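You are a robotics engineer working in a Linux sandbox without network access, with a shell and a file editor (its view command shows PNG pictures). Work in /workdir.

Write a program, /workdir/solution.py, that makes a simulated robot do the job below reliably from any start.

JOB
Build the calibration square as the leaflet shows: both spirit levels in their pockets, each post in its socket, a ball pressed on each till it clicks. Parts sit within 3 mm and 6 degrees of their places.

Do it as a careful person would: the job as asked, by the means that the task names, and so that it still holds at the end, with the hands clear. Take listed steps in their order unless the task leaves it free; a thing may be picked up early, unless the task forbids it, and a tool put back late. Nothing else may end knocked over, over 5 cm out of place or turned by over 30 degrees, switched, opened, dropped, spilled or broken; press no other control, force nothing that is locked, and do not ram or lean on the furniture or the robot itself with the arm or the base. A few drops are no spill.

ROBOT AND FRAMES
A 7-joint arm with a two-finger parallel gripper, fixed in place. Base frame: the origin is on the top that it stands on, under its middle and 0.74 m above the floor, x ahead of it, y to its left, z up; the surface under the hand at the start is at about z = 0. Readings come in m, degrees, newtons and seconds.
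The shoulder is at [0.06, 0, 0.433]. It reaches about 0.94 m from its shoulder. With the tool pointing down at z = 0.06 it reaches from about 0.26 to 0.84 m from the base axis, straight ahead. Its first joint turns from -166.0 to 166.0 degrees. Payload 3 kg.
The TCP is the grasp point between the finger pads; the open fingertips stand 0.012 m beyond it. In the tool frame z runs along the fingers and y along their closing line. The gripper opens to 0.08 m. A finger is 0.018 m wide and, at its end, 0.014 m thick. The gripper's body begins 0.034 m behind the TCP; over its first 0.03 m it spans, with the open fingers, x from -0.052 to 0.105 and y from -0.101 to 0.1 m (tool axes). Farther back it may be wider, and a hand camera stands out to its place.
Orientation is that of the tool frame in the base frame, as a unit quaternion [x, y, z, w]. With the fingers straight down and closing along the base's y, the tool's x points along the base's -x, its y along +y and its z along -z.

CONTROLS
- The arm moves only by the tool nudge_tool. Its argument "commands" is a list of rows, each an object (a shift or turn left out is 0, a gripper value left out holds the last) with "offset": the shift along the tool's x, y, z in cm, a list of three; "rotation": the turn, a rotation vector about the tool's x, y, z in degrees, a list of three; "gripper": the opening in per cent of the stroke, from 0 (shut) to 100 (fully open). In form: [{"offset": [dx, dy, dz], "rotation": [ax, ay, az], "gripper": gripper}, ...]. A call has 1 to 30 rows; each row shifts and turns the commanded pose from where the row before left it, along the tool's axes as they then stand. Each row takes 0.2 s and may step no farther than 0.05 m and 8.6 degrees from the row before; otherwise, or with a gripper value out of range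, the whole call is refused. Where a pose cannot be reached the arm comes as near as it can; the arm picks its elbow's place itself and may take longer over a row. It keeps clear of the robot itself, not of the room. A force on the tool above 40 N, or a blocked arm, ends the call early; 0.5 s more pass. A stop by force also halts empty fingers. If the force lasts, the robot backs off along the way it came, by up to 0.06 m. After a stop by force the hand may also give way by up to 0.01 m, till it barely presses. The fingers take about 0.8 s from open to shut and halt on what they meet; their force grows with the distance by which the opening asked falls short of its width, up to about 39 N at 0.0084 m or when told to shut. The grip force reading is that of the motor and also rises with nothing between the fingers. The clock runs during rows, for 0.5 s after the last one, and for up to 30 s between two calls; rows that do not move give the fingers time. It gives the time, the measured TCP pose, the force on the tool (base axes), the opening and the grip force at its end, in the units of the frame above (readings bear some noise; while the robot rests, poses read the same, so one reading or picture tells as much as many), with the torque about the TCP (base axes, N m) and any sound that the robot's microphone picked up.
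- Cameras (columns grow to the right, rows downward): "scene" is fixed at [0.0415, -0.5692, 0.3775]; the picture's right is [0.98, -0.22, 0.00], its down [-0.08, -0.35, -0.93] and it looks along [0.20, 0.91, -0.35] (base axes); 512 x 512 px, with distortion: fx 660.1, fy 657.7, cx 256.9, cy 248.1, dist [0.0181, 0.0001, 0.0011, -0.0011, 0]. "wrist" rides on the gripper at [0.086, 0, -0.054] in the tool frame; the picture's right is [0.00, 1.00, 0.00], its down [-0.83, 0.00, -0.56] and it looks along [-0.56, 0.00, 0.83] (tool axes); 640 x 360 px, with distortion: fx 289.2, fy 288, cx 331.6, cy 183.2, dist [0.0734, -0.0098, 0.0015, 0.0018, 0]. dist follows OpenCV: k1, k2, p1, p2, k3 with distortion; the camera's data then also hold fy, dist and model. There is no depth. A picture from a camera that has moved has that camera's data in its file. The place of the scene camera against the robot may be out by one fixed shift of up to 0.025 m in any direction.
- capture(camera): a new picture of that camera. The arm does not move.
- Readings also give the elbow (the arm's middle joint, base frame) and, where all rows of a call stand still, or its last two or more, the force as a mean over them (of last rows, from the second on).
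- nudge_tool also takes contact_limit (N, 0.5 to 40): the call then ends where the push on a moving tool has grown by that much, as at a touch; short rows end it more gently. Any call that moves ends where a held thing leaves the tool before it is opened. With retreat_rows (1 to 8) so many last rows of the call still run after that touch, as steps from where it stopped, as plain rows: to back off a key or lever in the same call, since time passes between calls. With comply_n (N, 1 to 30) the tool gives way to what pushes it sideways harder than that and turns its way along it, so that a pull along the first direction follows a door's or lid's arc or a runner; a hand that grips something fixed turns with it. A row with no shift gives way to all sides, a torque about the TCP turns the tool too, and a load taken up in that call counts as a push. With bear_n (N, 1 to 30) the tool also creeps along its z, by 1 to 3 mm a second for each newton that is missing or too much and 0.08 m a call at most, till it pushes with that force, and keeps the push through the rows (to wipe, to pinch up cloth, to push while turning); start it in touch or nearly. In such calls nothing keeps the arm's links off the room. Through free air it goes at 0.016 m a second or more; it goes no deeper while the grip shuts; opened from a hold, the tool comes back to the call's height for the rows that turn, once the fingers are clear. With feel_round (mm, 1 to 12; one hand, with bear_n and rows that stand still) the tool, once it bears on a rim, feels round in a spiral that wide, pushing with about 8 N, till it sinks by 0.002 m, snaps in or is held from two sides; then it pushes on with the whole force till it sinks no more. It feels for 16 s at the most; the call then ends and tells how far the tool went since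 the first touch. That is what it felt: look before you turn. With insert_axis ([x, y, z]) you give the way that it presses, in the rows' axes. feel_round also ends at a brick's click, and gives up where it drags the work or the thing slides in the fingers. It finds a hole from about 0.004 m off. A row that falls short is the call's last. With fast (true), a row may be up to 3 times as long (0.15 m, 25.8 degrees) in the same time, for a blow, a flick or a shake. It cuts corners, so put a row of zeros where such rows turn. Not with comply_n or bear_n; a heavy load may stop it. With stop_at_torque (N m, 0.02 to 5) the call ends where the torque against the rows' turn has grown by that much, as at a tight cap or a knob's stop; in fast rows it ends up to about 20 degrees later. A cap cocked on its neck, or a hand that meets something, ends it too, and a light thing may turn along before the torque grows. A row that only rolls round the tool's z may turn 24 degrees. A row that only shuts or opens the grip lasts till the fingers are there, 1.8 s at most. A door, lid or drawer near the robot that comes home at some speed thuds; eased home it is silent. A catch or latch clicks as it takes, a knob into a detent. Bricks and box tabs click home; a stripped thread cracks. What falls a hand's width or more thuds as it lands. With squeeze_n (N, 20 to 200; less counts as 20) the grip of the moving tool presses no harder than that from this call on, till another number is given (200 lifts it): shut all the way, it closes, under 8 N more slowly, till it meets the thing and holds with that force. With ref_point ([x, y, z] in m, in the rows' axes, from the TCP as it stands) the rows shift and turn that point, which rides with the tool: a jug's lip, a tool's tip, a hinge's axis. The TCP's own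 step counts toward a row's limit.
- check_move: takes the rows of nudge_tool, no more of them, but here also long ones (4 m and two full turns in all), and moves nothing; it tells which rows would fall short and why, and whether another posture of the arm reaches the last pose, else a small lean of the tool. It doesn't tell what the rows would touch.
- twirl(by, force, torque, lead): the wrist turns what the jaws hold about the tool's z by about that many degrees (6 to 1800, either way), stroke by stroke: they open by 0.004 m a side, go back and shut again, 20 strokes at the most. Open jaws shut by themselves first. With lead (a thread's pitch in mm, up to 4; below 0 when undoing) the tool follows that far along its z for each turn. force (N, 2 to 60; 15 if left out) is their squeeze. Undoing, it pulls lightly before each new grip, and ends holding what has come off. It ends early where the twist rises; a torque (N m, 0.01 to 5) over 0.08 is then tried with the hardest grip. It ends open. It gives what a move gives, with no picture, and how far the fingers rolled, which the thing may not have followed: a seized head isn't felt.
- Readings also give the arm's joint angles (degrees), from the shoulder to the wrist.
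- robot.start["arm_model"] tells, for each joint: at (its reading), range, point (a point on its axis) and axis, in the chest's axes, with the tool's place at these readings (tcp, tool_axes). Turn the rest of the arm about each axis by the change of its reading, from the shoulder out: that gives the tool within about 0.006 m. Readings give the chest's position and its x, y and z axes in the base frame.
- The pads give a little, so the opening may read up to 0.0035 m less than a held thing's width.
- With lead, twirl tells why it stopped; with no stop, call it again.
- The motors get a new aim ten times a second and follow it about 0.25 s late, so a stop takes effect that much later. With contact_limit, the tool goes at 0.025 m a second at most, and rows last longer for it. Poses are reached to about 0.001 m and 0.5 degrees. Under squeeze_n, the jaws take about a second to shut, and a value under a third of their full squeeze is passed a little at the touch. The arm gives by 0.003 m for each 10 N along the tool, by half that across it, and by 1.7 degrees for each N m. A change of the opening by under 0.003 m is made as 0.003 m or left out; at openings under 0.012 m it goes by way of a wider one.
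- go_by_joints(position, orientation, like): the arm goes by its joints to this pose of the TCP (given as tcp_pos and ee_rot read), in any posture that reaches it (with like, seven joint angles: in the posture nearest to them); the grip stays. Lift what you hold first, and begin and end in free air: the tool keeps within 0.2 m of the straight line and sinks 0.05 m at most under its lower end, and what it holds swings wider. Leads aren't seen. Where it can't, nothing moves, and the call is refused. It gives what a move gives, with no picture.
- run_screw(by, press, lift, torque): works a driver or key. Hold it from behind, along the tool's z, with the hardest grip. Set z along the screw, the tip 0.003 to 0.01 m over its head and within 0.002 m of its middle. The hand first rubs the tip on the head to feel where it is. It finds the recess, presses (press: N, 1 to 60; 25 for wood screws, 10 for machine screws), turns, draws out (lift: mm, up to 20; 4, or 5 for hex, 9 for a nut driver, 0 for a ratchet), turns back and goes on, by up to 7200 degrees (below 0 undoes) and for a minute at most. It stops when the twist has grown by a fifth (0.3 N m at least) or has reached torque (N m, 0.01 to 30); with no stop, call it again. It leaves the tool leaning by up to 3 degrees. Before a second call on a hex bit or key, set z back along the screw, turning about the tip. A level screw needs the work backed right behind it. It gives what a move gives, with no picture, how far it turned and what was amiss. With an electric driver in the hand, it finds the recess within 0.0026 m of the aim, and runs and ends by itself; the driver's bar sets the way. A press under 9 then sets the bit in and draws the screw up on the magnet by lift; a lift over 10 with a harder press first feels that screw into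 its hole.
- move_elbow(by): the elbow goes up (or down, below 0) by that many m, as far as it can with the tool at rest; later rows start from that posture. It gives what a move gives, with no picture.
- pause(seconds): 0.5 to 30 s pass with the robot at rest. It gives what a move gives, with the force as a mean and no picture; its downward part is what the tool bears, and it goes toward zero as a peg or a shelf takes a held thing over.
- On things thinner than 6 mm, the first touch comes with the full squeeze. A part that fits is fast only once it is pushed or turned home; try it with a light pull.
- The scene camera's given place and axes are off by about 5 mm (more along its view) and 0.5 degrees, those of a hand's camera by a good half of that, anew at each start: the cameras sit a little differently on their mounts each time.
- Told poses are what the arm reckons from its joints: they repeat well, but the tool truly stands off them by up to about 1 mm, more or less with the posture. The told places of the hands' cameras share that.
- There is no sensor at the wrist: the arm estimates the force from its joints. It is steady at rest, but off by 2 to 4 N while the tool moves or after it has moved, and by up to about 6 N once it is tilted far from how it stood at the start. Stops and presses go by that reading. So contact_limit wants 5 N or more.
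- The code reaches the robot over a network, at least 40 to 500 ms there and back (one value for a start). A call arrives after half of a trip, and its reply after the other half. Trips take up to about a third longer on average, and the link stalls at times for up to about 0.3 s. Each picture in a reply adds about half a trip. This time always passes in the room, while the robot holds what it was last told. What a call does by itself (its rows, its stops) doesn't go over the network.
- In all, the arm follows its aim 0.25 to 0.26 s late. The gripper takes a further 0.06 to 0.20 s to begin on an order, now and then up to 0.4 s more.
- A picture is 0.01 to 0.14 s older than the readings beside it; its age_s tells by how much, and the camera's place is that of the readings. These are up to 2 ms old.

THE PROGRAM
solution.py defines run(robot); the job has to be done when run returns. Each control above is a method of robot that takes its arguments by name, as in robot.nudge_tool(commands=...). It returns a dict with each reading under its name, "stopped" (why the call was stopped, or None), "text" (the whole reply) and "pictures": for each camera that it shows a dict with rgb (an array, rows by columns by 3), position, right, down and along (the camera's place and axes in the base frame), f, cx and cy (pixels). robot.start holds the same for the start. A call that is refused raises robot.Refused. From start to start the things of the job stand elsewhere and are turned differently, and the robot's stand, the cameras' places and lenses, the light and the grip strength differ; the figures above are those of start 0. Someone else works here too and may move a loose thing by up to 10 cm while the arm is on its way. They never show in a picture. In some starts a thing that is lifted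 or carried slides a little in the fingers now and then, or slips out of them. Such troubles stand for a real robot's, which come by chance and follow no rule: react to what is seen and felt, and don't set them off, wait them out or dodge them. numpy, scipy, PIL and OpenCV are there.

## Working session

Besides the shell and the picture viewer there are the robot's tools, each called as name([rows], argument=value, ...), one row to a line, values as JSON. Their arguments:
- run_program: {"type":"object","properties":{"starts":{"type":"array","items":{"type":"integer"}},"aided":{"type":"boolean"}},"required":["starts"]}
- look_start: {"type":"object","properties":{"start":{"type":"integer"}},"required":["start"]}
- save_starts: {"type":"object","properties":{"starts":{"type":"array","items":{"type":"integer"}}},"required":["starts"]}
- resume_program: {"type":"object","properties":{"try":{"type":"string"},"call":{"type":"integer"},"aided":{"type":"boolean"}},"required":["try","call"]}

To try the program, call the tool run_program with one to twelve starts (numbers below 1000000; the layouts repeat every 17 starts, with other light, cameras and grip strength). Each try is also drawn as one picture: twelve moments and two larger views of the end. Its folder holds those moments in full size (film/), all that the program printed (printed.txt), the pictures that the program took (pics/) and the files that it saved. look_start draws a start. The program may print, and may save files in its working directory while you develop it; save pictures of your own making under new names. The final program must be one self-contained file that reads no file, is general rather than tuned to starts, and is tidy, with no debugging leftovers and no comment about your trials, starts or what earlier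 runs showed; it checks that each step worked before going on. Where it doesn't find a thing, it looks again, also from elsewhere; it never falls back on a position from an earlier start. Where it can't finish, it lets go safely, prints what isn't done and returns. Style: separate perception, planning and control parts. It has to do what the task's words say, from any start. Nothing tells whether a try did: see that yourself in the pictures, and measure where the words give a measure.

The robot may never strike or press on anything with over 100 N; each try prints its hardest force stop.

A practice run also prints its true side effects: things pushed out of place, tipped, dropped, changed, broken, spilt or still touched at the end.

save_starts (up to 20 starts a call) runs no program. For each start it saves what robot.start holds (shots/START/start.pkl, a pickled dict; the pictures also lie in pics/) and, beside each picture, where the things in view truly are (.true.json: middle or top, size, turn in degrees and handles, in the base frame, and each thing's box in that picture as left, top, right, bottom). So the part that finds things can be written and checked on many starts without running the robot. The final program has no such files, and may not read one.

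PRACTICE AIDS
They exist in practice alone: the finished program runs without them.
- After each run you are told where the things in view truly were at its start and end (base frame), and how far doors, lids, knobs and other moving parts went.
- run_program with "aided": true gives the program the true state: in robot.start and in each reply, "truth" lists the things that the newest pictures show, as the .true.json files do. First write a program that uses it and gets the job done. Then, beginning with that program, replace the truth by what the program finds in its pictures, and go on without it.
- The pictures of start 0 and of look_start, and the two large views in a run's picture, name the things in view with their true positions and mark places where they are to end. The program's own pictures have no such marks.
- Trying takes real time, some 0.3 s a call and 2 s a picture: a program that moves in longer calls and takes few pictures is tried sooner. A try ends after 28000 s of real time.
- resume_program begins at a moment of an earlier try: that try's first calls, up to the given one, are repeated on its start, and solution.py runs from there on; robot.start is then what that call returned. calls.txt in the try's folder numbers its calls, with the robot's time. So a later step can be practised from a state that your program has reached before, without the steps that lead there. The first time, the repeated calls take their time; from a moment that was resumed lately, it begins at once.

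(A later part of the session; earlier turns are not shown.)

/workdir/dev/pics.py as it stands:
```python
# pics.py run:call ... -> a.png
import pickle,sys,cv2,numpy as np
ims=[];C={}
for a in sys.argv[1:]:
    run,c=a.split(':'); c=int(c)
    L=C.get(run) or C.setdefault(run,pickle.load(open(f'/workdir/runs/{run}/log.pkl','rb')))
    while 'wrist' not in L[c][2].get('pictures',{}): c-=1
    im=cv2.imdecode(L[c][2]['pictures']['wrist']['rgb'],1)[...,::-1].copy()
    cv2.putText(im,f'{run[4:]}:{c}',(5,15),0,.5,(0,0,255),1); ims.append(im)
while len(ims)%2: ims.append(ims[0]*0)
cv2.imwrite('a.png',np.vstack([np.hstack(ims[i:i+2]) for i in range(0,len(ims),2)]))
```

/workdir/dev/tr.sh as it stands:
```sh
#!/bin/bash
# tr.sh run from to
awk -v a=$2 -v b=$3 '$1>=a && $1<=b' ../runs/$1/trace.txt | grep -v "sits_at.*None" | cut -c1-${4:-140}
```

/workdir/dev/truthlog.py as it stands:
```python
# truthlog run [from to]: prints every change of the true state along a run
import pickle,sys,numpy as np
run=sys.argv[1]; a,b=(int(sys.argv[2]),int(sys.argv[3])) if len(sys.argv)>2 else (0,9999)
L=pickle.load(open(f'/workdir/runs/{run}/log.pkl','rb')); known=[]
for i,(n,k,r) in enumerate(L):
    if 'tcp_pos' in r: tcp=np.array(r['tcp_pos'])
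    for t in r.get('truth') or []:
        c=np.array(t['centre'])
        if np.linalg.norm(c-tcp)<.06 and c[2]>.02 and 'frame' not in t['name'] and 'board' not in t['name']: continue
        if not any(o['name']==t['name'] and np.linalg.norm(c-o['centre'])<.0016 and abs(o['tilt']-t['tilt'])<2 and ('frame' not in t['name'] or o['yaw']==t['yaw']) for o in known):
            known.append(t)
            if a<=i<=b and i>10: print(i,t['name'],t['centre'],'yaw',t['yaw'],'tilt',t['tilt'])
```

run_program(starts=[107,108,110,111,112,113,114,115,116,117,118,119], aided=true)

```text
start 107: the program ran to its end; ended at 961 s after 697 calls; force stops 0; side effects: none; picture: runs/032_start107/film.png
truly, at the start (base frame, m): calibration frame middle [0.532, -0.18, 0.016], turned 98.0 degrees; spirit level middle [0.233, -0.23, 0.008], turned 38.0 degrees; spirit level middle [0.242, -0.117, 0.008], turned -135.0 degrees; red post middle [0.774, -0.187, 0.032], turned -155.0 degrees; yellow post middle [0.865, -0.145, 0.052], turned -155.0 degrees; green post middle [0.729, -0.208, 0.042], turned -155.0 degrees; blue post middle [0.82, -0.166, 0.062], turned -155.0 degrees; marker ball middle [0.103, -0.27, 0.01], turned 119.0 degrees; marker ball middle [0.183, -0.237, 0.01], turned -121.0 degrees; marker ball middle [0.363, -0.375, 0.009], turned -140.0 degrees; marker ball middle [0.133, -0.371, 0.01], turned -12.0 degrees; leaflet middle [0.52, -0.486, 0.133], turned 179.0 degrees; ball board middle [0.283, -0.324, 0.009], turned -175.0 degrees
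truly, at the end (base frame, m): calibration frame middle [0.532, -0.18, 0.016], turned 98.0 degrees; spirit level middle [0.592, -0.124, 0.026], turned 98.0 degrees; spirit level middle [0.546, -0.29, 0.026], turned -172.0 degrees; red post middle [0.614, -0.28, 0.044], turned 17.0 degrees; yellow post middle [0.601, -0.186, 0.064], turned -11.0 degrees; green post middle [0.584, -0.062, 0.054], turned -26.0 degrees; blue post middle [0.48, -0.298, 0.074], turned 2.0 degrees; marker ball middle [0.584, -0.062, 0.092], turned -158.0 degrees; marker ball middle [0.601, -0.186, 0.112], turned -140.0 degrees; marker ball middle [0.48, -0.298, 0.132], turned -158.0 degrees; marker ball middle [0.614, -0.28, 0.072], turned 102.0 degrees; post board middle [0.797, -0.176, 0.01], turned -155.0 degrees
At the level in the long arm: the spirit level is no longer where it was.
At the ball on the yellow post: the ball did not go in.
At the ball on the yellow post: the ball did not go in.
real 1093 s cpu 135 s calls 698

start 108: the program ran to its end; ended at 931 s after 646 calls; force stops 0; side effects: none; picture: runs/032_start108/film.png
truly, at the start (base frame, m): calibration frame middle [0.501, 0.084, 0.016], turned -133.0 degrees; spirit level middle [0.163, -0.189, 0.008], turned 147.0 degrees; spirit level middle [0.291, 0.004, 0.008], turned -91.0 degrees; red post middle [0.675, 0.308, 0.032], turned -159.0 degrees; yellow post middle [0.768, 0.344, 0.052], turned -159.0 degrees; green post middle [0.628, 0.29, 0.042], turned -159.0 degrees; blue post middle [0.722, 0.326, 0.062], turned -159.0 degrees; marker ball middle [0.242, -0.231, 0.01], turned 24.0 degrees; marker ball middle [0.201, -0.149, 0.01], turned 49.0 degrees; marker ball middle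 [0.29, 0.05, 0.01], turned -61.0 degrees; marker ball middle [0.388, -0.098, 0.022], turned -158.0 degrees; leaflet middle [0.668, -0.059, 0.133], turned -138.0 degrees; ball board middle [0.341, -0.134, 0.009], turned -128.0 degrees
truly, at the end (base frame, m): calibration frame middle [0.501, 0.084, 0.016], turned -133.0 degrees; spirit level middle [0.419, 0.095, 0.026], turned -133.0 degrees; spirit level middle [0.576, 0.164, 0.026], turned -43.0 degrees; red post middle [0.527, 0.21, 0.044], turned 53.0 degrees; yellow post middle [0.703, 0.268, 0.006], turned -68.0 degrees; green post middle [0.377, 0.049, 0.054], turned -9.0 degrees; blue post middle [0.625, 0.118, 0.074], turned -143.0 degrees; marker ball middle [0.527, 0.21, 0.072], turned 175.0 degrees; marker ball middle [0.201, -0.149, 0.01], turned 49.0 degrees; marker ball middle [0.377, 0.049, 0.092], turned -47.0 degrees; marker ball middle [0.625, 0.118, 0.132], turned 58.0 degrees; leaflet middle [0.668, -0.059, 0.133], turned -138.0 degrees; post board middle [0.7, 0.316, 0.01], turned -159.0 degrees
At the level in the long arm: the spirit level slipped out of the fingers.
At the yellow post: the arm stopped on its way: the held thing left the tool; the commanded pose is now the measured one.
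Backing off: the yellow post slipped out of the fingers.
At the yellow post: the hand met something on its way down.
At the yellow post: no part for it is in reach.
At the yellow post: the hand met something on its way down.
At the yellow post: no part for it is in reach.
At the yellow post: no part for it is in reach.
At the yellow post: no part for it is in reach.
At the yellow post: no part for it is in reach.
At the yellow post: no part for it is in reach.
At the yellow post: no part for it is in reach.
Not done: the yellow post.
Not done: the ball on the yellow post.
real 957 s cpu 105 s calls 647

start 110: the program ran to its end; ended at 622 s after 416 calls; force stops 0; side effects: none; picture: runs/032_start110/film.png
truly, at the start (base frame, m): calibration frame middle [0.473, -0.202, 0.016], turned 101.0 degrees; spirit level middle [0.774, -0.258, 0.008], turned -10.0 degrees; spirit level middle [0.824, -0.342, 0.008], turned 156.0 degrees; red post middle [0.246, -0.21, 0.032], turned -22.0 degrees; yellow post middle [0.153, -0.173, 0.052], turned -22.0 degrees; green post middle [0.292, -0.228, 0.042], turned -22.0 degrees; blue post middle [0.199, -0.191, 0.062], turned -22.0 degrees; marker ball middle [0.827, -0.275, 0.01], turned -106.0 degrees; marker ball middle [0.822, -0.162, 0.01], turned -101.0 degrees; marker ball middle [0.702, -0.051, 0.01], turned 124.0 degrees; marker ball middle [0.707, -0.094, 0.022], turned -121.0 degrees; post board middle [0.223, -0.2, 0.01], turned -22.0 degrees
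truly, at the end (base frame, m): calibration frame middle [0.472, -0.201, 0.016], turned 101.0 degrees; spirit level middle [0.529, -0.142, 0.026], turned -79.0 degrees; spirit level middle [0.492, -0.31, 0.026], turned 10.0 degrees; red post middle [0.559, -0.297, 0.044], turned 0.0 degrees; yellow post middle [0.541, -0.204, 0.064], turned 79.0 degrees; green post middle [0.518, -0.081, 0.054], turned -175.0 degrees; blue post middle [0.427, -0.322, 0.074], turned 2.0 degrees; marker ball middle [0.427, -0.322, 0.132], turned 10.0 degrees; marker ball middle [0.518, -0.081, 0.092], turned 105.0 degrees; marker ball middle [0.559, -0.297, 0.072], turned -45.0 degrees; marker ball middle [0.541, -0.204, 0.112], turned -94.0 degrees; leaflet middle [0.453, 0.154, 0.133], turned -3.0 degrees; post board middle [0.223, -0.2, 0.01], turned -22.0 degrees
At the level in the long arm: the spirit level is no longer where it was.
real 688 s cpu 56 s calls 417

start 111: the program ran to its end; ended at 480 s after 361 calls; force stops 0; side effects: none; picture: runs/032_start111/film.png
truly, at the start (base frame, m): calibration frame middle [0.479, 0.268, 0.016], turned 115.0 degrees; spirit level middle [0.432, -0.149, 0.008], turned 67.0 degrees; spirit level middle [0.371, 0.112, 0.008], turned 48.0 degrees; red post middle [0.642, 0.417, 0.032], turned -167.0 degrees; yellow post middle [0.739, 0.439, 0.052], turned -167.0 degrees; green post middle [0.593, 0.405, 0.042], turned -167.0 degrees; blue post middle [0.691, 0.428, 0.062], turned -167.0 degrees; marker ball middle [0.255, -0.084, 0.01], turned 5.0 degrees; marker ball middle [0.582, 0.063, 0.01], turned 117.0 degrees; marker ball middle [0.276, -0.035, 0.01], turned -66.0 degrees; marker ball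 middle [0.395, 0.025, 0.01], turned 147.0 degrees; leaflet middle [0.716, 0.012, 0.133], turned -135.0 degrees; ball board middle [0.382, -0.043, 0.009], turned -135.0 degrees
truly, at the end (base frame, m): calibration frame middle [0.479, 0.268, 0.016], turned 115.0 degrees; spirit level middle [0.524, 0.168, 0.026], turned -155.0 degrees; spirit level middle [0.52, 0.34, 0.026], turned -64.0 degrees; red post middle [0.586, 0.197, 0.044], turned -8.0 degrees; yellow post middle [0.546, 0.283, 0.064], turned 10.0 degrees; green post middle [0.493, 0.396, 0.054], turned 40.0 degrees; blue post middle [0.464, 0.14, 0.074], turned -173.0 degrees; marker ball middle [0.546, 0.283, 0.112], turned 90.0 degrees; marker ball middle [0.464, 0.14, 0.132], turned -173.0 degrees; marker ball middle [0.493, 0.396, 0.092], turned -11.0 degrees; marker ball middle [0.586, 0.197, 0.072], turned 127.0 degrees; ball board middle [0.382, -0.043, 0.009], turned -135.0 degrees
real 574 s cpu 49 s calls 362

start 112: the program ran to its end; ended at 665 s after 451 calls; force stops 0; side effects: none; picture: runs/032_start112/film.png
truly, at the start (base frame, m): calibration frame middle [0.588, 0.111, 0.016], turned -92.0 degrees; spirit level middle [0.289, -0.074, 0.008], turned -76.0 degrees; spirit level middle [0.233, 0.196, 0.008], turned 19.0 degrees; red post middle [0.8, 0.128, 0.032], turned 175.0 degrees; yellow post middle [0.899, 0.12, 0.052], turned 175.0 degrees; green post middle [0.75, 0.132, 0.042], turned 175.0 degrees; blue post middle [0.85, 0.124, 0.062], turned 175.0 degrees; marker ball middle [0.372, 0.008, 0.01], turned 151.0 degrees; marker ball middle [0.41, -0.047, 0.01], turned -23.0 degrees; marker ball middle [0.214, 0.067, 0.01], turned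 126.0 degrees; marker ball middle [0.349, 0.092, 0.01], turned 58.0 degrees; leaflet middle [0.567, -0.26, 0.133], turned -177.0 degrees; ball board middle [0.24, 0.0, 0.009], turned 180.0 degrees
truly, at the end (base frame, m): calibration frame middle [0.588, 0.111, 0.016], turned -92.0 degrees; spirit level middle [0.592, 0.221, 0.026], turned 178.0 degrees; spirit level middle [0.518, 0.066, 0.026], turned 88.0 degrees; red post middle [0.525, 0.224, 0.044], turned 66.0 degrees; yellow post middle [0.521, 0.129, 0.064], turned -1.0 degrees; green post middle [0.516, 0.004, 0.054], turned 39.0 degrees; blue post middle [0.66, 0.218, 0.074], turned 7.0 degrees; marker ball middle [0.525, 0.224, 0.072], turned -121.0 degrees; marker ball middle [0.516, 0.004, 0.092], turned -174.0 degrees; marker ball middle [0.66, 0.218, 0.132], turned 109.0 degrees; marker ball middle [0.521, 0.129, 0.112], turned 41.0 degrees; leaflet middle [0.567, -0.26, 0.133], turned -177.0 degrees; post board middle [0.825, 0.126, 0.01], turned 175.0 degrees
real 742 s cpu 64 s calls 452

start 113: the program ran to its end; ended at 576 s after 400 calls; force stops 0; side effects: none; picture: runs/032_start113/film.png
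truly, at the start (base frame, m): calibration frame middle [0.394, 0.061, 0.016], turned -165.0 degrees; spirit level middle [0.709, 0.282, 0.008], turned -115.0 degrees; spirit level middle [0.605, 0.083, 0.008], turned 90.0 degrees; red post middle [0.167, 0.262, 0.032], turned -14.0 degrees; yellow post middle [0.07, 0.285, 0.052], turned -14.0 degrees; green post middle [0.216, 0.25, 0.042], turned -14.0 degrees; blue post middle [0.119, 0.273, 0.062], turned -14.0 degrees; marker ball middle [0.798, 0.12, 0.01], turned 48.0 degrees; marker ball middle [0.627, 0.421, 0.022], turned 63.0 degrees; marker ball middle [0.639, 0.166, 0.01], turned 75.0 degrees; marker ball middle [0.688, 0.352, 0.01], turned 172.0 degrees
truly, at the end (base frame, m): calibration frame middle [0.394, 0.061, 0.016], turned -165.0 degrees; spirit level middle [0.331, 0.115, 0.026], turned 15.0 degrees; spirit level middle [0.5, 0.088, 0.026], turned -76.0 degrees; red post middle [0.484, 0.154, 0.044], turned -14.0 degrees; yellow post middle [0.392, 0.13, 0.064], turned -118.0 degrees; green post middle [0.271, 0.099, 0.054], turned -47.0 degrees; blue post middle [0.517, 0.023, 0.074], turned -88.0 degrees; marker ball middle [0.392, 0.13, 0.112], turned 63.0 degrees; marker ball middle [0.517, 0.023, 0.132], turned -41.0 degrees; marker ball middle [0.271, 0.099, 0.092], turned 75.0 degrees; marker ball middle [0.484, 0.154, 0.072], turned -113.0 degrees; leaflet middle [0.354, 0.516, 0.133], turned 13.0 degrees; post board middle [0.142, 0.268, 0.01], turned -13.0 degrees
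real 646 s cpu 55 s calls 401

start 114: the program ran to its end; ended at 475 s after 348 calls; force stops 0; side effects: none; picture: runs/032_start114/film.png
truly, at the start (base frame, m): calibration frame middle [0.388, 0.15, 0.016], turned -20.0 degrees; spirit level middle [0.391, 0.354, 0.008], turned 22.0 degrees; spirit level middle [0.452, 0.309, 0.008], turned -11.0 degrees; red post middle [0.196, 0.382, 0.032], turned 3.0 degrees; yellow post middle [0.096, 0.376, 0.052], turned 3.0 degrees; green post middle [0.246, 0.385, 0.042], turned 3.0 degrees; blue post middle [0.146, 0.379, 0.062], turned 3.0 degrees; marker ball middle [0.728, 0.39, 0.01], turned -168.0 degrees; marker ball middle [0.635, 0.128, 0.01], turned 148.0 degrees; marker ball middle [0.519, 0.335, 0.01], turned 94.0 degrees; marker ball middle [0.661, 0.362, 0.01], turned 77.0 degrees
truly, at the end (base frame, m): calibration frame middle [0.388, 0.15, 0.016], turned -20.0 degrees; spirit level middle [0.285, 0.188, 0.026], turned -110.0 degrees; spirit level middle [0.41, 0.07, 0.026], turned -20.0 degrees; red post middle [0.262, 0.124, 0.044], turned 73.0 degrees; yellow post middle [0.351, 0.092, 0.064], turned -138.0 degrees; green post middle [0.468, 0.049, 0.054], turned 149.0 degrees; blue post middle [0.308, 0.251, 0.074], turned 178.0 degrees; marker ball middle [0.308, 0.251, 0.132], turned 53.0 degrees; marker ball middle [0.262, 0.124, 0.072], turned 158.0 degrees; marker ball middle [0.351, 0.092, 0.112], turned 59.0 degrees; marker ball middle [0.468, 0.049, 0.092], turned 87.0 degrees
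real 576 s cpu 53 s calls 349

start 115: the program ran to its end; ended at 509 s after 407 calls; force stops 0; side effects: none; picture: runs/032_start115/film.png
truly, at the start (base frame, m): calibration frame middle [0.104, 0.514, 0.016], turned 25.0 degrees; spirit level middle [0.375, 0.501, 0.008], turned 127.0 degrees; spirit level middle [0.352, 0.163, 0.008], turned -52.0 degrees; red post middle [0.223, 0.739, 0.032], turned -50.0 degrees; yellow post middle [0.16, 0.816, 0.052], turned -50.0 degrees; green post middle [0.255, 0.701, 0.042], turned -50.0 degrees; blue post middle [0.191, 0.778, 0.062], turned -50.0 degrees; marker ball middle [0.346, 0.196, 0.01], turned 114.0 degrees; marker ball middle [0.203, 0.244, 0.01], turned -40.0 degrees; marker ball middle [0.211, 0.102, 0.01], turned -180.0 degrees; marker ball middle [0.398, 0.173, 0.01], turned 152.0 degrees; leaflet middle [0.558, 0.507, 0.133], turned -91.0 degrees; ball board middle [0.3, 0.24, 0.009], turned -90.0 degrees
truly, at the end (base frame, m): calibration frame middle [0.104, 0.514, 0.016], turned 25.0 degrees; spirit level middle [0.176, 0.474, 0.026], turned 25.0 degrees; spirit level middle [0.004, 0.468, 0.026], turned -65.0 degrees; red post middle [0.033, 0.406, 0.044], turned 123.0 degrees; yellow post middle [0.119, 0.447, 0.064], turned 110.0 degrees; green post middle [0.232, 0.5, 0.054], turned 169.0 degrees; blue post middle [-0.025, 0.528, 0.074], turned 157.0 degrees; marker ball middle [0.232, 0.5, 0.092], turned 154.0 degrees; marker ball middle [0.119, 0.447, 0.112], turned -90.0 degrees; marker ball middle [-0.025, 0.528, 0.132], turned -94.0 degrees; marker ball middle [0.033, 0.406, 0.072], turned 58.0 degrees; leaflet middle [0.558, 0.507, 0.133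], turned -91.0 degrees; post board middle [0.208, 0.759, 0.01], turned -51.0 degrees; ball board middle [0.3, 0.24, 0.009], turned -90.0 degrees
real 608 s cpu 52 s calls 408

start 116: the program ran to its end; ended at 538 s after 379 calls; force stops 0; side effects: none; picture: runs/032_start116/film.png
truly, at the start (base frame, m): calibration frame middle [0.396, 0.281, 0.016], turned 8.0 degrees; spirit level middle [0.737, 0.454, 0.008], turned 139.0 degrees; spirit level middle [0.588, 0.452, 0.008], turned -136.0 degrees; red post middle [0.136, 0.327, 0.032], turned -11.0 degrees; yellow post middle [0.038, 0.346, 0.052], turned -11.0 degrees; green post middle [0.186, 0.318, 0.042], turned -11.0 degrees; blue post middle [0.087, 0.337, 0.062], turned -11.0 degrees; marker ball middle [0.683, 0.345, 0.01], turned 74.0 degrees; marker ball middle [0.617, 0.443, 0.01], turned 159.0 degrees; marker ball middle [0.738, 0.224, 0.01], turned 117.0 degrees; marker ball middle [0.679, 0.134, 0.01], turned -115.0 degrees; leaflet middle [0.305, 0.525, 0.133], turned -3.0 degrees; post board middle [0.112, 0.332, 0.01], turned -11.0 degrees; ball board middle [0.66, 0.3, 0.009], turned 0.0 degrees
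truly, at the end (base frame, m): calibration frame middle [0.396, 0.281, 0.016], turned 8.0 degrees; spirit level middle [0.287, 0.267, 0.027], turned -82.0 degrees; spirit level middle [0.453, 0.22, 0.026], turned -173.0 degrees; red post middle [0.296, 0.199, 0.044], turned -1.0 degrees; yellow post middle [0.39, 0.212, 0.064], turned -109.0 degrees; green post middle [0.514, 0.228, 0.054], turned 11.0 degrees; blue post middle [0.278, 0.333, 0.074], turned 25.0 degrees; marker ball middle [0.39, 0.212, 0.112], turned 67.0 degrees; marker ball middle [0.278, 0.333, 0.132], turned -43.0 degrees; marker ball middle [0.514, 0.228, 0.092], turned 95.0 degrees; marker ball middle [0.296, 0.199, 0.072], turned -122.0 degrees; ball board middle [0.66, 0.3, 0.009], turned 0.0 degrees; post board middle [0.112, 0.333, 0.01], turned -11.0 degrees
At the level in the short arm: the spirit level does not seem to sit right.
real 608 s cpu 53 s calls 380

start 117: the program ran to its end; ended at 683 s after 393 calls; force stops 0; side effects: none; picture: runs/032_start117/film.png
truly, at the start (base frame, m): calibration frame middle [0.199, -0.317, 0.016], turned -74.0 degrees; spirit level middle [0.105, -0.763, 0.008], turned -136.0 degrees; spirit level middle [0.063, -0.583, 0.008], turned 38.0 degrees; red post middle [0.302, -0.072, 0.032], turned -59.0 degrees; yellow post middle [0.251, 0.014, 0.052], turned -59.0 degrees; green post middle [0.328, -0.115, 0.042], turned -59.0 degrees; blue post middle [0.276, -0.029, 0.062], turned -59.0 degrees; marker ball middle [0.227, -0.521, 0.01], turned -131.0 degrees; marker ball middle [0.276, -0.778, 0.01], turned 34.0 degrees; marker ball middle [0.36, -0.484, 0.01], turned -83.0 degrees; marker ball middle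 [0.216, -0.647, 0.01], turned 82.0 degrees; ball board middle [0.3, -0.61, 0.009], turned -90.0 degrees
truly, at the end (base frame, m): calibration frame middle [0.199, -0.317, 0.016], turned -74.0 degrees; spirit level middle [0.169, -0.211, 0.026], turned 16.0 degrees; spirit level middle [0.147, -0.382, 0.026], turned -74.0 degrees; red post middle [0.104, -0.23, 0.044], turned -120.0 degrees; yellow post middle [0.13, -0.322, 0.064], turned 162.0 degrees; green post middle [0.164, -0.442, 0.054], turned -118.0 degrees; blue post middle [0.234, -0.193, 0.074], turned -101.0 degrees; marker ball middle [0.104, -0.23, 0.072], turned -114.0 degrees; marker ball middle [0.234, -0.193, 0.132], turned -146.0 degrees; marker ball middle [0.13, -0.322, 0.112], turned -23.0 degrees; marker ball middle [0.164, -0.442, 0.092], turned -53.0 degrees; leaflet middle [0.52, -0.285, 0.133], turned -100.0 degrees; ball board middle [0.3, -0.61, 0.009], turned -90.0 degrees
At the ball on the green post: the ball is no longer where it was.
real 752 s cpu 58 s calls 394

start 118: the program ran to its end; ended at 703 s after 479 calls; force stops 0; side effects: none; picture: runs/032_start118/film.png
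truly, at the start (base frame, m): calibration frame middle [0.439, 0.048, 0.016], turned -111.0 degrees; spirit level middle [0.638, -0.003, 0.008], turned 26.0 degrees; spirit level middle [0.826, 0.009, 0.008], turned -49.0 degrees; red post middle [0.269, 0.315, 0.032], turned -2.0 degrees; yellow post middle [0.169, 0.318, 0.052], turned -2.0 degrees; green post middle [0.319, 0.313, 0.042], turned -2.0 degrees; blue post middle [0.219, 0.317, 0.062], turned -2.0 degrees; marker ball middle [0.749, 0.213, 0.022], turned -14.0 degrees; marker ball middle [0.835, 0.316, 0.01], turned 72.0 degrees; marker ball middle [0.427, 0.327, 0.01], turned -177.0 degrees; marker ball middle [0.651, 0.333, 0.01], turned 67.0 degrees; ball board middle [0.705, 0.209, 0.009], turned -7.0 degrees
truly, at the end (base frame, m): calibration frame middle [0.439, 0.048, 0.016], turned -111.0 degrees; spirit level middle [0.359, 0.027, 0.026], turned 69.0 degrees; spirit level middle [0.479, 0.151, 0.026], turned 159.0 degrees; red post middle [0.415, 0.175, 0.044], turned 80.0 degrees; yellow post middle [0.382, 0.087, 0.064], turned -8.0 degrees; green post middle [0.337, -0.03, 0.054], turned -74.0 degrees; blue post middle [0.542, 0.127, 0.074], turned -143.0 degrees; marker ball middle [0.382, 0.087, 0.112], turned 174.0 degrees; marker ball middle [0.542, 0.127, 0.132], turned 84.0 degrees; marker ball middle [0.337, -0.03, 0.092], turned -138.0 degrees; marker ball middle [0.415, 0.175, 0.072], turned 60.0 degrees; post board middle [0.243, 0.316, 0.01], turned -2.0 degrees; leaflet middle [0.445, 0.492, 0.133], turned 7.0 degrees; ball board middle [0.705, 0.209, 0.009], turned -7.0 degrees
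At the green post: the green post slipped out of the fingers.
At the ball on the blue post: the ball is turned otherwise than it seemed.
At the ball on the blue post: the ball is turned otherwise than it seemed.
real 809 s cpu 78 s calls 480

start 119: the program ran to its end; ended at 554 s after 445 calls; force stops 0; side effects: none; picture: runs/032_start119/film.png
truly, at the start (base frame, m): calibration frame middle [0.214, 0.32, 0.016], turned -150.0 degrees; spirit level middle [0.158, 0.089, 0.008], turned 156.0 degrees; spirit level middle [0.228, 0.13, 0.008], turned 123.0 degrees; red post middle [0.283, 0.583, 0.032], turned -110.0 degrees; yellow post middle [0.317, 0.677, 0.052], turned -110.0 degrees; green post middle [0.266, 0.536, 0.042], turned -110.0 degrees; blue post middle [0.3, 0.63, 0.062], turned -110.0 degrees; marker ball middle [0.344, -0.079, 0.01], turned 83.0 degrees; marker ball middle [0.27, -0.127, 0.01], turned -97.0 degrees; marker ball middle [0.374, 0.046, 0.01], turned 158.0 degrees; leaflet middle [0.536, 0.384, 0.133], turned -87.0 degrees; post board middle [0.291, 0.606, 0.01], turned -110.0 degrees
truly, at the end (base frame, m): calibration frame middle [0.214, 0.32, 0.016], turned -150.0 degrees; spirit level middle [0.309, 0.374, 0.026], turned 120.0 degrees; spirit level middle [0.139, 0.355, 0.026], turned -150.0 degrees; red post middle [0.276, 0.433, 0.044], turned 98.0 degrees; yellow post middle [0.193, 0.386, 0.064], turned -112.0 degrees; green post middle [0.085, 0.324, 0.054], turned -112.0 degrees; blue post middle [0.343, 0.316, 0.074], turned 116.0 degrees; marker ball middle [0.085, 0.324, 0.092], turned -143.0 degrees; marker ball middle [0.193, 0.386, 0.112], turned -22.0 degrees; marker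 ball middle [0.343, 0.316, 0.132], turned -146.0 degrees; marker ball middle [0.276, 0.433, 0.072], turned 37.0 degrees; post board middle [0.291, 0.607, 0.01], turned -110.0 degrees; leaflet middle [0.536, 0.384, 0.133], turned -87.0 degrees; ball board middle [0.3, 0.04, 0.009], turned -90.0 degrees
real 663 s cpu 62 s calls 446
```

```bash
cd /workdir/dev; ls ../runs | tail -3; OMP_NUM_THREADS=1 python ps.py 032 | head -12; grep "SETBACK\|put done\|take done\|plan_pick" ../runs/032_start108/trace.txt | cut -c1-150 | head -50; python truthlog.py 032_start108 | head -30
```

```text
032_start117
032_start118
032_start119
47
steps [ 0  1  4 18 11 10  3]
F before [ 0.6  8.8 13.  18.  19.2 19.8]
032_start113 351 5 Fb [ 1.2  0.6 19.8] Fa [ 1.7  1.1 23.8] db [ 1.3  0.4 -0.6] da [ 0.1 -0.2 -1.5] tilt 1 r 0.42
032_start117 306 5 Fb [ 0.   1.2 19.4] Fa [-0.6  2.6 22.6] db [-0.1 -0.7 -0.7] da [ 0.2 -1.2 -1.4] tilt 2 r 0.47
032_start112 439 6 Fb [ 0.5 -1.4 19. ] Fa [ 1.1 -0.3 20.8] db [ 0.8  0.5 -0.5] da [-0.1  0.1 -1.3] tilt 24 r 0.70
032_start110 363 5 Fb [-0.7  1.9 18.4] Fa [-0.8  1.9 21. ] db [ 0.9 -0.6 -0.4] da [ 0.8 -0.3 -1.4] tilt 2 r 0.58
032_start115 349 5 Fb [ 0.4  0.  18.1] Fa [-0.2 -0.1 18.8] db [ 0.1  0.7 -0.9] da [ 0.5  0.3 -2.2] tilt 7 r 0.46
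032_start118 468 5 Fb [-2.8 -1.2 17.9] Fa [-3.1 -0.2 21.9] db [ 1.4  0.7 -0.5] da [ 0.4 -0.1 -1.4] tilt 2 r 0.56
032_start117 382 4 Fb [ 0.6 -0.7 17.8] Fa [ 0.8 -0.4 21.8] db [ 0.2  0.1 -0.3] da [ 0.   0.2 -1.4] tilt 20 r 0.31
032_start110 405 5 Fb [-0.8  1.7 17.6] Fa [-1.1  1.2 20.5] db [ 0.4 -0.6 -0.4] da [ 0.1  0.2 -1.3] tilt 20 r 0.54
032_start107 570 6 Fb [-1.   0.8 17.2] Fa [-0.8  1.2 19.6] db [ 1.2 -0.1 -1.1] da [ 0.9 -0.9 -2.4] tilt 3 r 0.63
  24 plan_pick spirit level c0.9 at [ 0.164 -0.19   0.021] yaw 148 tilt 20 open 23 rise 20 -> None (3s)
  37 take done width 14.1 
  57 put done spirit level c0.6 at [0.33  0.152 0.02 ] yaw -150 tilt 20 open 22 rise 20 -> a free spot on the table 
  65 plan_pick spirit level c0.1 at [0.329 0.152 0.02 ] yaw 30 tilt -8 open 23 rise 8 -> None 
  78 take done width 14.1 
  87 put SETBACK the spirit level slipped out of the fingers
  99 plan_pick spirit level c1.0 at [0.414 0.097 0.041] yaw -129 tilt 15 open 23 rise 15 -> None (2s)
 110 take done width 14.1 
 125 put done spirit level c0.5 at [0.529 0.07  0.019] yaw 165 tilt 15 open 22 rise 15 -> a free spot on the table 
 133 plan_pick spirit level c0.3 at [0.525 0.07  0.02 ] yaw -15 tilt 15 open 23 rise 15 -> None (2s)
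 145 take done width 14.1 
 157 put done spirit level c0.5 at [0.526 0.071 0.02 ] yaw 0 tilt 15 open 22 rise 15 -> a free spot on the table 
 165 plan_pick spirit level c0.0 at [0.526 0.072 0.019] yaw 178 tilt 0 open 23 rise 0 -> None (3s)
 177 take done width 14.2 
 193 put done spirit level c0.1 at [0.367 0.171 0.018] yaw -30 tilt 0 open 22 rise 0 -> a free spot on the table 
 201 plan_pick spirit level c0.4 at [0.368 0.171 0.02 ] yaw 150 tilt 15 open 23 rise 15 -> None (2s)
 212 take done width 14.1 
 227 put done spirit level c0.5 at [0.328 0.152 0.019] yaw -120 tilt 15 open 22 rise 15 -> a free spot on the table 
 235 plan_pick spirit level c1.2 at [0.328 0.151 0.02 ] yaw 150 tilt 8 open 48 rise 8 -> None (3s)
 247 take done width 39.0 
 260 put done spirit level c1.2 at [0.42  0.095 0.039] yaw 136 tilt 8 open 47 rise 8 -> the level in the long arm 
 260 plan_pick spirit level c2.8 at [0.29  0.003 0.02 ] yaw 103 tilt 20 open 29 rise 31 -> None (4s)
 272 take done width 14.1 
 289 put done spirit level c0.7 at [0.526 0.07  0.019] yaw 105 tilt 20 open 22 rise 20 -> a free spot on the table 
 297 plan_pick spirit level c0.2 at [0.526 0.071 0.019] yaw -74 tilt 0 open 23 rise 0 -> None 
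 308 take done width 14.2 
 321 put done spirit level c0.9 at [0.577 0.165 0.039] yaw -42 tilt 0 open 22 rise 0 -> the level in the short arm 
 321 plan_pick red post c1.8 at [0.677 0.309 0.044] yaw -15 tilt 8 open 20 rise 8 -> None 
 332 take done width 11.4 
 350 put done red post c0.1 at [0.527 0.209 0.057] yaw -163 tilt 8 open 19 rise 8 -> the red post 
 350 plan_pick yellow post c0.8 at [0.768 0.345 0.084] yaw -150 tilt -8 open 20 rise 8 -> None 
 362 take done width 11.8 
 365 put SETBACK the arm stopped on its way: the held thing left the tool; the commanded pose is now the measured one
 374 plan_pick yellow post c7.1 at [0.718 0.275 0.017] yaw -158 tilt -25 open 16 rise 25 -> None 
 383 take SETBACK the hand met something on its way down
 393 plan_pick None 
 400 plan_pick yellow post c5.8 at [0.688 0.264 0.015] yaw -158 tilt 0 open 16 rise 0 -> None 
 408 take SETBACK the hand met something on its way down
 418 plan_pick None 
 425 plan_pick blue post c0.0 at [0.722 0.326 0.096] yaw -165 tilt 0 open 20 rise 0 -> None 
 437 take done width 11.8 
 454 put done blue post c0.0 at [0.626 0.119 0.108] yaw -148 tilt 1 open 19 rise 1 -> the blue post 
 454 plan_pick None 
 462 plan_pick green post c0.1 at [0.629 0.291 0.058] yaw 30 tilt 8 open 20 rise 8 -> None 
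 474 take done width 11.7 
 495 put done green post c0.1 at [0.376 0.05  0.068] yaw -178 tilt 7 open 19 rise 7 -> the green post 
 495 plan_pick None 
 503 plan_pick ball c0.2 at [ 0.243 -0.232  0.015] yaw 75 tilt 8 open 27 rise 8 -> None 
 516 take done width 17.8 
 547 put done ball c0.1 at [0.529 0.212 0.076] yaw -133 tilt 8 open 26 rise 8 -> the ball on the red post 
12 post board [0.698, 0.317, 0.01] yaw -159.0 tilt 0
53 spirit level [0.328, 0.151, 0.014] yaw -150.0 tilt 1
55 spirit level [0.328, 0.15, 0.008] yaw -150.0 tilt 0
89 spirit level [0.413, 0.095, 0.031] yaw 51.0 tilt 0
121 spirit level [0.527, 0.07, 0.014] yaw -15.0 tilt 1
123 spirit level [0.527, 0.069, 0.008] yaw -15.0 tilt 0
155 spirit level [0.526, 0.071, 0.008] yaw -1.0 tilt 1
189 spirit level [0.366, 0.171, 0.015] yaw 150.0 tilt 1
191 spirit level [0.367, 0.171, 0.008] yaw 150.0 tilt 0
259 spirit level [0.419, 0.095, 0.026] yaw -133.0 tilt 0
285 spirit level [0.526, 0.069, 0.013] yaw -74.0 tilt 2
320 spirit level [0.576, 0.164, 0.026] yaw -43.0 tilt 0
349 red post [0.527, 0.21, 0.044] yaw 53.0 tilt 0
365 yellow post [0.703, 0.268, 0.007] yaw -65.0 tilt 91
383 green post [0.63, 0.29, 0.042] yaw -159.0 tilt 1
383 post board [0.7, 0.317, 0.01] yaw -159.0 tilt 0
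408 blue post [0.722, 0.325, 0.062] yaw -159.0 tilt 2
453 blue post [0.626, 0.118, 0.074] yaw -142.0 tilt 0
494 green post [0.376, 0.05, 0.054] yaw -9.0 tilt 0
546 marker ball [0.527, 0.21, 0.072] yaw 175.0 tilt 0
587 marker ball [0.377, 0.049, 0.092] yaw -47.0 tilt 0
630 marker ball [0.625, 0.118, 0.132] yaw 58.0 tilt 0
```

```bash
cd /workdir/dev; grep "SETBACK\|put done\|take done\|plan_pick\|_insert" ../runs/032_start116/trace.txt | cut -c1-150 | head -12; python truthlog.py 032_start116 | head -8; echo; grep "SETBACK\|put done\|take done\|plan_pick\|_insert" ../runs/032_start107/trace.txt | cut -c1-150 | tail -28
```

```text
  27 plan_pick spirit level c1.6 at [0.59 0.45 0.02] yaw -46 tilt -15 open 48 rise 15 -> None 
  42 take done width 39.0 
  60 _insert off [-0.6  1.   0.2] F [0.2 0.7 1.6] 
  63 put done spirit level c1.6 at [0.453 0.218 0.04 ] yaw -82 tilt -15 open 47 rise 15 -> the level in the long arm 
  63 plan_pick spirit level c2.3 at [0.736 0.451 0.021] yaw -131 tilt -20 open 48 rise 20 -> None 
  75 take done width 39.0 
  95 _insert off [-0.3  0.7  2.7] F [-1.2 -1.9  1.7] 
  98 put SETBACK the spirit level does not seem to sit right
 107 plan_pick red post c2.5 at [0.137 0.327 0.051] yaw -150 tilt 8 open 20 rise 8 -> None 
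 118 take done width 10.6 
 131 _insert off [-0.3  0.7 -0.6] F [0.4 0.2 1.7] 
 134 put done red post c0.1 at [0.296 0.199 0.062] yaw -142 tilt 9 open 19 rise 9 -> the red post 
62 spirit level [0.453, 0.22, 0.026] yaw -173.0 tilt 0
97 spirit level [0.287, 0.267, 0.027] yaw -82.0 tilt 19
133 red post [0.296, 0.199, 0.044] yaw -1.0 tilt 0
165 yellow post [0.39, 0.212, 0.064] yaw -109.0 tilt 0
192 blue post [0.278, 0.333, 0.074] yaw 25.0 tilt 0
222 green post [0.514, 0.228, 0.054] yaw 11.0 tilt 0
259 marker ball [0.296, 0.199, 0.072] yaw -122.0 tilt 0
293 marker ball [0.514, 0.228, 0.092] yaw 95.0 tilt 0

 429 _insert SETBACK the ball did not go in
 429 put SETBACK the ball did not go in
 453 _insert off [ 1.7 -0.8  5.8] F [ 0.3  0.8 -0.2] 
 455 put done ball c0.3 at [ 0.413 -0.198  0.02 ] yaw 150 tilt 8 open 26 rise 8 -> a free spot on the table 
 463 plan_pick ball c0.1 at [ 0.445 -0.192  0.016] yaw 116 tilt 8 open 27 rise 8 -> None (17s)
 476 take done width 17.9 
 489 _insert off [ 0.5 -0.6  0.3] F [ 0.6 -0.2  1.3] 
 491 put done ball c32.7 at [ 0.412 -0.202  0.016] yaw -90 tilt -15 open 26 rise 15 -> a free spot on the table 
 499 plan_pick ball c1.9 at [ 0.412 -0.198  0.018] yaw 88 tilt -30 open 27 rise 30 -> None (14s)
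 511 take done width 17.3 
 527 _insert off [1.1 0.3 1. ] F [-0.3  0.5  0.8] 
 529 put done ball c4.3 at [ 0.417 -0.193  0.019] yaw -120 tilt 47 open 26 rise 47 -> a free spot on the table 
 537 plan_pick ball c0.0 at [ 0.418 -0.196  0.016] yaw 105 tilt 0 open 27 rise 0 -> None 
 548 take done width 17.7 
 570 _insert off [ 2.1 -3.   2. ] F [-0.8  1.2 19.6] 
 573 put done ball c0.0 at [ 0.6   -0.185  0.116] yaw -82 tilt 2 open 26 rise 2 -> the ball on the yellow post 
 573 plan_pick ball c5.4 at [ 0.364 -0.372  0.018] yaw 91 tilt -30 open 27 rise 30 -> None 
 585 take done width 17.2 
 598 _insert off [ 2.  -0.6  0.4] F [0.8 0.  0.3] 
 600 put done ball c29.2 at [ 0.475 -0.098  0.02 ] yaw -150 tilt 15 open 26 rise 15 -> a free spot on the table (3s)
 608 plan_pick ball c1.9 at [ 0.474 -0.097  0.018] yaw -124 tilt -30 open 27 rise 30 -> None (13s)
 620 take done width 17.7 
 644 _insert off [ 0.9 -0.9 -0.5] F [0.  0.1 0.6] 
 646 put done ball c3.2 at [ 0.413 -0.193  0.017] yaw -90 tilt 47 open 26 rise 47 -> a free spot on the table 
 656 plan_pick ball c0.0 at [ 0.411 -0.199  0.017] yaw -30 tilt 0 open 27 rise 0 -> None 
 668 take done width 17.7 
 686 _insert off [ 2.1 -1.4  0.8] F [-0.7  0.3 16.8] 
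 689 put done ball c0.0 at [ 0.477 -0.297  0.137] yaw -171 tilt 0 open 26 rise 0 -> the ball on the blue post 
```

```bash
cd /workdir/dev; bash tr.sh 032_start116 63 108; python calls.py 032_start116 86 99 | cut -c1-200; python pics.py 032_start116:75 032_start116:93 032_start116:98 032_start116:106
```

```text
  63 put done spirit level c1.6 at [0.453 0.218 0.04 ] yaw -82 tilt -15 open 47 rise 15 -> the level in the long arm 
  63 plan_pick spirit level c2.3 at [0.736 0.451 0.021] yaw -131 tilt -20 open 48 rise 20 -> None 
  68 track spirit level n1 sup 1.00 seen 1.00 d [-0.2  0.4 -0.3] turn [0.  0.  0.4] 
  70 track spirit level n2 sup 1.00 seen 1.00 d [ 0.4  0.5 -0.8] turn [ 0.   0.  -0.1] 
  72 track spirit level n3 sup 1.00 seen 1.00 d [-0.  0. -0.] turn [ 0.   0.  -0.1] 
  75 fit_hold sup 1.00 seen 0.72 d [0.3 0.2 0.2] turn [-0.1 -0.5 -0. ] 
  75 take done width 39.0 
  89 fit_hold sup 1.00 seen 0.72 d [ 0.1 -0.   0. ] turn [ 0.  -0.1  0. ] 
  90 track frame n1 sup 0.53 seen 0.55 d [2.5 2.3 0.4] turn [0.  0.  0.9] 
  92 fit_hold sup 0.86 seen 0.73 d [ 0.1 -0.1 -0.1] turn [0.3 0.1 0.2] 
  92 track frame n2 sup 0.48 seen 0.54 d [ 0.6  0.  -0. ] turn [0.  0.  0.2] 
  94 fit_hold sup 0.91 seen 0.73 d [ 0.  -0.  -0.1] turn [0.1 0.  0.3] 
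  94 track frame n3 sup 0.46 seen 0.50 d [0.7 0.  0.1] turn [0.  0.  0.2] 
  95 _insert off [-0.3  0.7  2.7] F [-1.2 -1.9  1.7] 
  98 put SETBACK the spirit level does not seem to sit right
 107 update_world 4 views missing [] 
 107 plan_pick red post c2.5 at [0.137 0.327 0.051] yaw -150 tilt 8 open 20 rise 8 -> None 
86 go_by_joints  tcp [382.7 301.   60.5] F [0.6, -0.9, 0.8] w 0.039 t 137.3  
87 go_by_joints  tcp [341.8 285.   70.2] F [-1.4, -1.2, 0.9] w 0.039 t 138.5  
88 go_by_joints  tcp [302.1 266.2  88.3] F [-0.8, 1.0, 1.9] w 0.039 t 139.6  
89 capture tool [302.66 265.69  87.97]
90 check_move every row is in reach
91 nudge_tool 2 rows sum [ -6.09   1.39 -19.35] lim 10.0 grip None tcp [295.7 267.2  68.6] F [-0.1, -0.5, 1.0] w 0.039 t 141.9  
92 capture tool [296.45 266.65  68.17]
93 nudge_tool 2 rows sum [ -5.25  -0.54 -15.99] lim 10.0 grip None tcp [290.6 266.6  53. ] F [-0.7, -0.4, 2.1] w 0.039 t 143.9  
94 capture tool [291.18 266.21  52.85]
95 nudge_tool 9 rows sum [  0.3    0.09 -12.63] lim 6.0 grip None tcp [291.2 266.9  42.9] F [-1.2, -1.9, 1.7] w 0.039 t 147.2 stopped in row 9: the force on the tool changed by as much as was asked; t
96 nudge_tool 1 rows sum [0. 0. 0.] lim None grip 58.75 tcp [291.2 266.9  42.9] F [-1.2, -1.7, 1.0] w 0.047 t 148.3  
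97 nudge_tool 16 rows sum [ 36.65   4.33 113.03] lim None grip None tcp [328.2 271.2 156.8] F [-1.5, -1.9, -0.7] w 0.047 t 152.2  
98 capture tool [328.68 270.88 156.26]
99 go_by_joints  tcp [327.  270.6 199.9] F [-1.4, -1.0, 0.6] w 0.047 t 153.7  
```

```bash
cd /workdir/dev; cat src/34_tracking.py
```

```text
# ----- Keeping the world up to date -----

def refit(world, thing, views, guess):
    """A thing's fit to the views near the pose `guess`, or None if they show too little of that place."""
    blockers, middle = occluders(world, thing), apply(guess, thing.body.poses[0, :3, 3])
    showing = views if thing is world.frame else best_views(views, middle, blockers, 4 if thing in world.parts else 12)
    if sum(sharpness(view.eye, middle) for view in showing) < 0.5:
        return None
    if thing in world.parts:
        fit = fit_part(world, thing, showing, guess)
    else:
        fit = fit_outlines(showing, thing.outlines, flat_pose(*guess[:2, 3], 0, yaw_of(guess)), [0.004, 0.004, 0.0003, 0, 0, 0.03], blockers, (5, 3, 2))
    return fit if fit.seen * len(showing) > 0.35 else None


def check_thing(world, thing, views):
    """Refines a thing's pose from the views that show it; forgets the pose if they show that it is not there."""
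    fit = refit(world, thing, views, thing.pose)
    if fit is None:
        return
    if fit.support < {"ball": BALL_LIKE, "level": 0.6, "post": 0.5}.get(thing.kind, 0.4):
        thing.forget()
    elif thing in world.parts:
        thing.pose = turned_as_seen(world, thing, best_views(views, thing.middle, occluders(world, thing), 4), fit.pose)
    else:
        thing.pose = fit.pose


def is_in(part, T, place):
    """Whether a part in the pose T is in this place. A post can stand that near only in its socket."""
    seat = place.pose
    askew = max(lean_of(T), np.arcsin(abs(T[:3, 0] @ seat[:3, 1])) if part.kind == "level" else 0)
    return gap_between(T, seat) < {"level": 0.003, "post": 0.006, "ball": 0.006}[part.kind] and askew < np.radians(6)


def sits_at(world, part, place, view):
    """Whether one view shows the part in the place; None if it cannot tell."""
    fit = refit(world, part, [view], place.holder.pose @ place.offset)
    least_support = 0.85 if part.kind == "level" else 0.35
    if fit is None or (part.kind == "post" and 0 < fit.support < least_support):
        return None
    return bool(fit.support > least_support and is_in(part, fit.pose, place))


def check_place(world, place, views):
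    """Frees a place that the views show without its part, and notes a missing part that they show in it."""
    part = place.occupant or next((part for part in place.parts if part in world.missing and part.last_seen is not None), None)
    if part is None or not place.ready or any(other.pose is not None and other is not part and gap_between(other.pose, place.pose) < 0.01 for other in place.parts):
        return
    showing = best_views(views, place.pose[:3, 3], occluders(world, part), 4)
    verdicts = [sits_at(world, part, place, view) for view in showing]
    if part.place is place and verdicts.count(False) >= 2 and verdicts.count(True) <= (part.kind == "level"):
        part.forget()
    elif part.place is None and part.kind != "post" and verdicts.count(True) > max(1, verdicts.count(False)):
        part.pose = turned_as_seen(world, part, showing, place.pose)
        part.place = place if part.kind != "ball" and lean_of(part.pose) < 0.1 else None


def update_world(world, views, calibrate=False):
    """Checks the known things against fresh views and looks in them for the others."""
    if world.frame.pose is not None and not calibrate:
        check_thing(world, world.frame, views)
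    if world.frame.pose is None or calibrate:
        find_frame(world, views, calibrate)
    if world.frame.pose is None:
        return
    if world.leaflet.pose is None:
        find_leaflet(world, views)
    world.settle()
    for thing in [world.post_board, world.ball_board] + world.parts:
        if thing.pose is not None and thing.place is None:
            check_thing(world, thing, views)
    for place in world.places:
        check_place(world, place, views)
    if world.post_board.pose is None or world.ball_board.pose is None:
        find_boards(world, views)
    for part in sorted(world.levels + list(world.posts.values()), key=lambda part: -POST_LENGTH.get(part.colour, 0)):
        if part in world.missing:
            find_coloured(world, part, views)
        if part.pose is not None and part.place is None:
            part.place = next((place for place in world.places if part in place.parts and not place.occupant and is_in(part, part.pose, place)), None)
    world.settle()
    lost_balls = [ball for ball in world.balls if ball in world.missing]
    if lost_balls:
        find_balls(world, lost_balls, views)


def is_gone(world, thing, view):
    """Whether this view plainly does not show a thing where it was. At a flat angle, the frame's bars show better than its sockets."""
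    fit = refit(world, thing, [view], thing.pose)
    if fit is None or fit.support >= (0.35 if thing.kind == "ball" else 0.25):
        return False
    return thing is not world.frame or fit_outlines([view], BAR_OUTLINES, thing.pose, [0.003, 0.003, 0, 0, 0, 0.02], occluders(world, thing)).support < 0.4


def in_any_shade(outlines):
    """These outlines, to be fitted to edges of any kind: less choosy, but true where a part's flank mirrors the room."""
    return [outline._replace(shade="any") for outline in outlines]


def track(world, thing, views):
    """A finer fit of the thing that the hand is nearing, to the views from its way. It keeps its spin about its own axis."""
    start, blockers = thing.pose, occluders(world, thing)
    if thing.kind == "ball":
        rough = fit_part(world, thing, views[:2], start)
        fine = fit_outlines(views[1:], thing.outlines[:1], rough.pose, [0.001] * 3 + [0] * 3, blockers, (4, 2.5, 2)) if views[1:] else rough
        return rough._replace(pose=fine.pose)
    flat = thing not in world.parts or (thing.kind == "level" and np.abs(start[2, 1:3]).max() > 0.999)
    turns = [0, 0, 0.05] if flat else [0.015, 0.015, 0] if lean_of(start) < np.radians(8) else [0.03, 0.03, 0.05]
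    outlines = thing.outlines[:1] if thing in world.parts else thing.outlines

    def fit_from(T):
        return fit_outlines(views, outlines, T, [0.003, 0.003, 0.001] + turns, blockers, (7, 4, 2.5, 2))

    fit = fit_from(start)
    if thing.place is None or fit.support > 0.65:
        return fit
    return best_fit([fit] + [fit_from(shifted(start, 0.003 * side)) for side in (EX, -EX, EY, -EY)])


def lies_as_thought(world, part, views):
    """Whether these near views agree on which side a part turns up. If not, the part's pose is put right."""
    seen = turned_as_seen(world, part, views, part.pose)
    agree = seen[:3, 2] @ part.pose[:3, 2] > np.cos(np.radians(25))
    part.pose = part.pose if agree else seen
    return agree


def colour_cover(view, part, poses):
    """For each pose, how many pixels of the part's colour its outline covers, less a share of all that it covers."""
    mask, covers = view.mask(part.colour), []
    for T in poses:
        ring = cv2.convexHull(view.project(apply(T, part.outlines[0].points)).astype(np.float32))
        shape = cv2.fillConvexPoly(np.zeros(mask.shape, np.uint8), np.round(8 * ring).astype(np.int32), 1, shift=3)
        covers.append((cv2.mean(mask, shape)[0] - 0.15) * cv2.countNonZero(shape))
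    return np.array(covers)


def slipped_poses(view, hold, down):
    """The likeliest poses that a held part may have come to: swung round the grip, shifted along its length, or slid down."""
    part, start, grip, closing = hold.part, view.tool @ hold.offset, view.tool[:3, 3], view.tool[:3, 1]
    if part.kind == "ball":
        return [shifted(start, drop * down) for drop in np.arange(-0.006, 0.007, 0.003)]
    length, middle = start[:3, 0 if part.kind == "level" else 2], apply(start, part.body.poses[0, :3, 3])
    pivot = middle + (grip - middle) @ length * length
    axis = np.copysign(1, np.cross(middle - pivot, down) @ closing) * closing

    def swung(degrees):
        return [pose(pivot, angle * axis) @ shifted(start, -pivot) for angle in np.radians(degrees)]

    def likeliest(poses, count):
        poses = [T for T in poses if part.body.at(T).distance(grip[None])[0] < FINGERTIP]
        return [poses[k] for k in np.argsort(-colour_cover(view, part, poses))[:count]]

    sticks_out = abs(length @ down) < 0.9 and abs(length @ closing) < 0.5
    shifts = [shifted(start, shift * length) for shift in np.arange(-0.012, 0.013, 0.002) if sticks_out]
    slides = [shifted(T, drop * down) for T in swung(range(0, 49, 3) if sticks_out else [0]) for drop in np.arange(0, 0.022, 0.002)]
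    return swung([-3, 3]) + likeliest(shifts, 4) + likeliest(slides, 6)


def fit_hold(view, hold):
    """How a part now sits between the fingers, and the support for that. It is taken to have stayed put unless it plainly has not."""
    part, start, closing = hold.part, view.tool @ hold.offset, view.tool[:3, 1]
    outlines = part.outlines if part.kind == "ball" else in_any_shade(part.outlines)
    down = unit((UP @ closing) * closing - UP)
    axes = np.column_stack([np.cross(closing, down), closing, down])

    def fit_from(T, slide, swing):
        return fit_outlines([view], outlines, T, [0.0004, 0.001, slide, 0.02, swing, 0.02], reaches=(5, 3, 2), axes=axes)

    stayed, moved = fit_from(start, 0.0004, 0.015), [fit_from(T, 0.002, 0.03) for T in slipped_poses(view, hold, down)]
    fits = [stayed] + [fit for fit in moved if fit.support > WELL_SEEN]
    strain = [6 * gap_between(start, fit.pose) + 0.2 * np.linalg.norm(turn_between(start, fit.pose)) for fit in fits]
    merit = np.array([fit.support + 0.07 * (fit is stayed) for fit in fits]) - strain
    if part.kind != "ball":
        cover = colour_cover(view, part, [fit.pose for fit in fits])
        merit += cover / max(cover.max(), 200)
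    fit = fits[merit.argmax()]
    return fit._replace(pose=inverse(view.tool) @ fit.pose)
```

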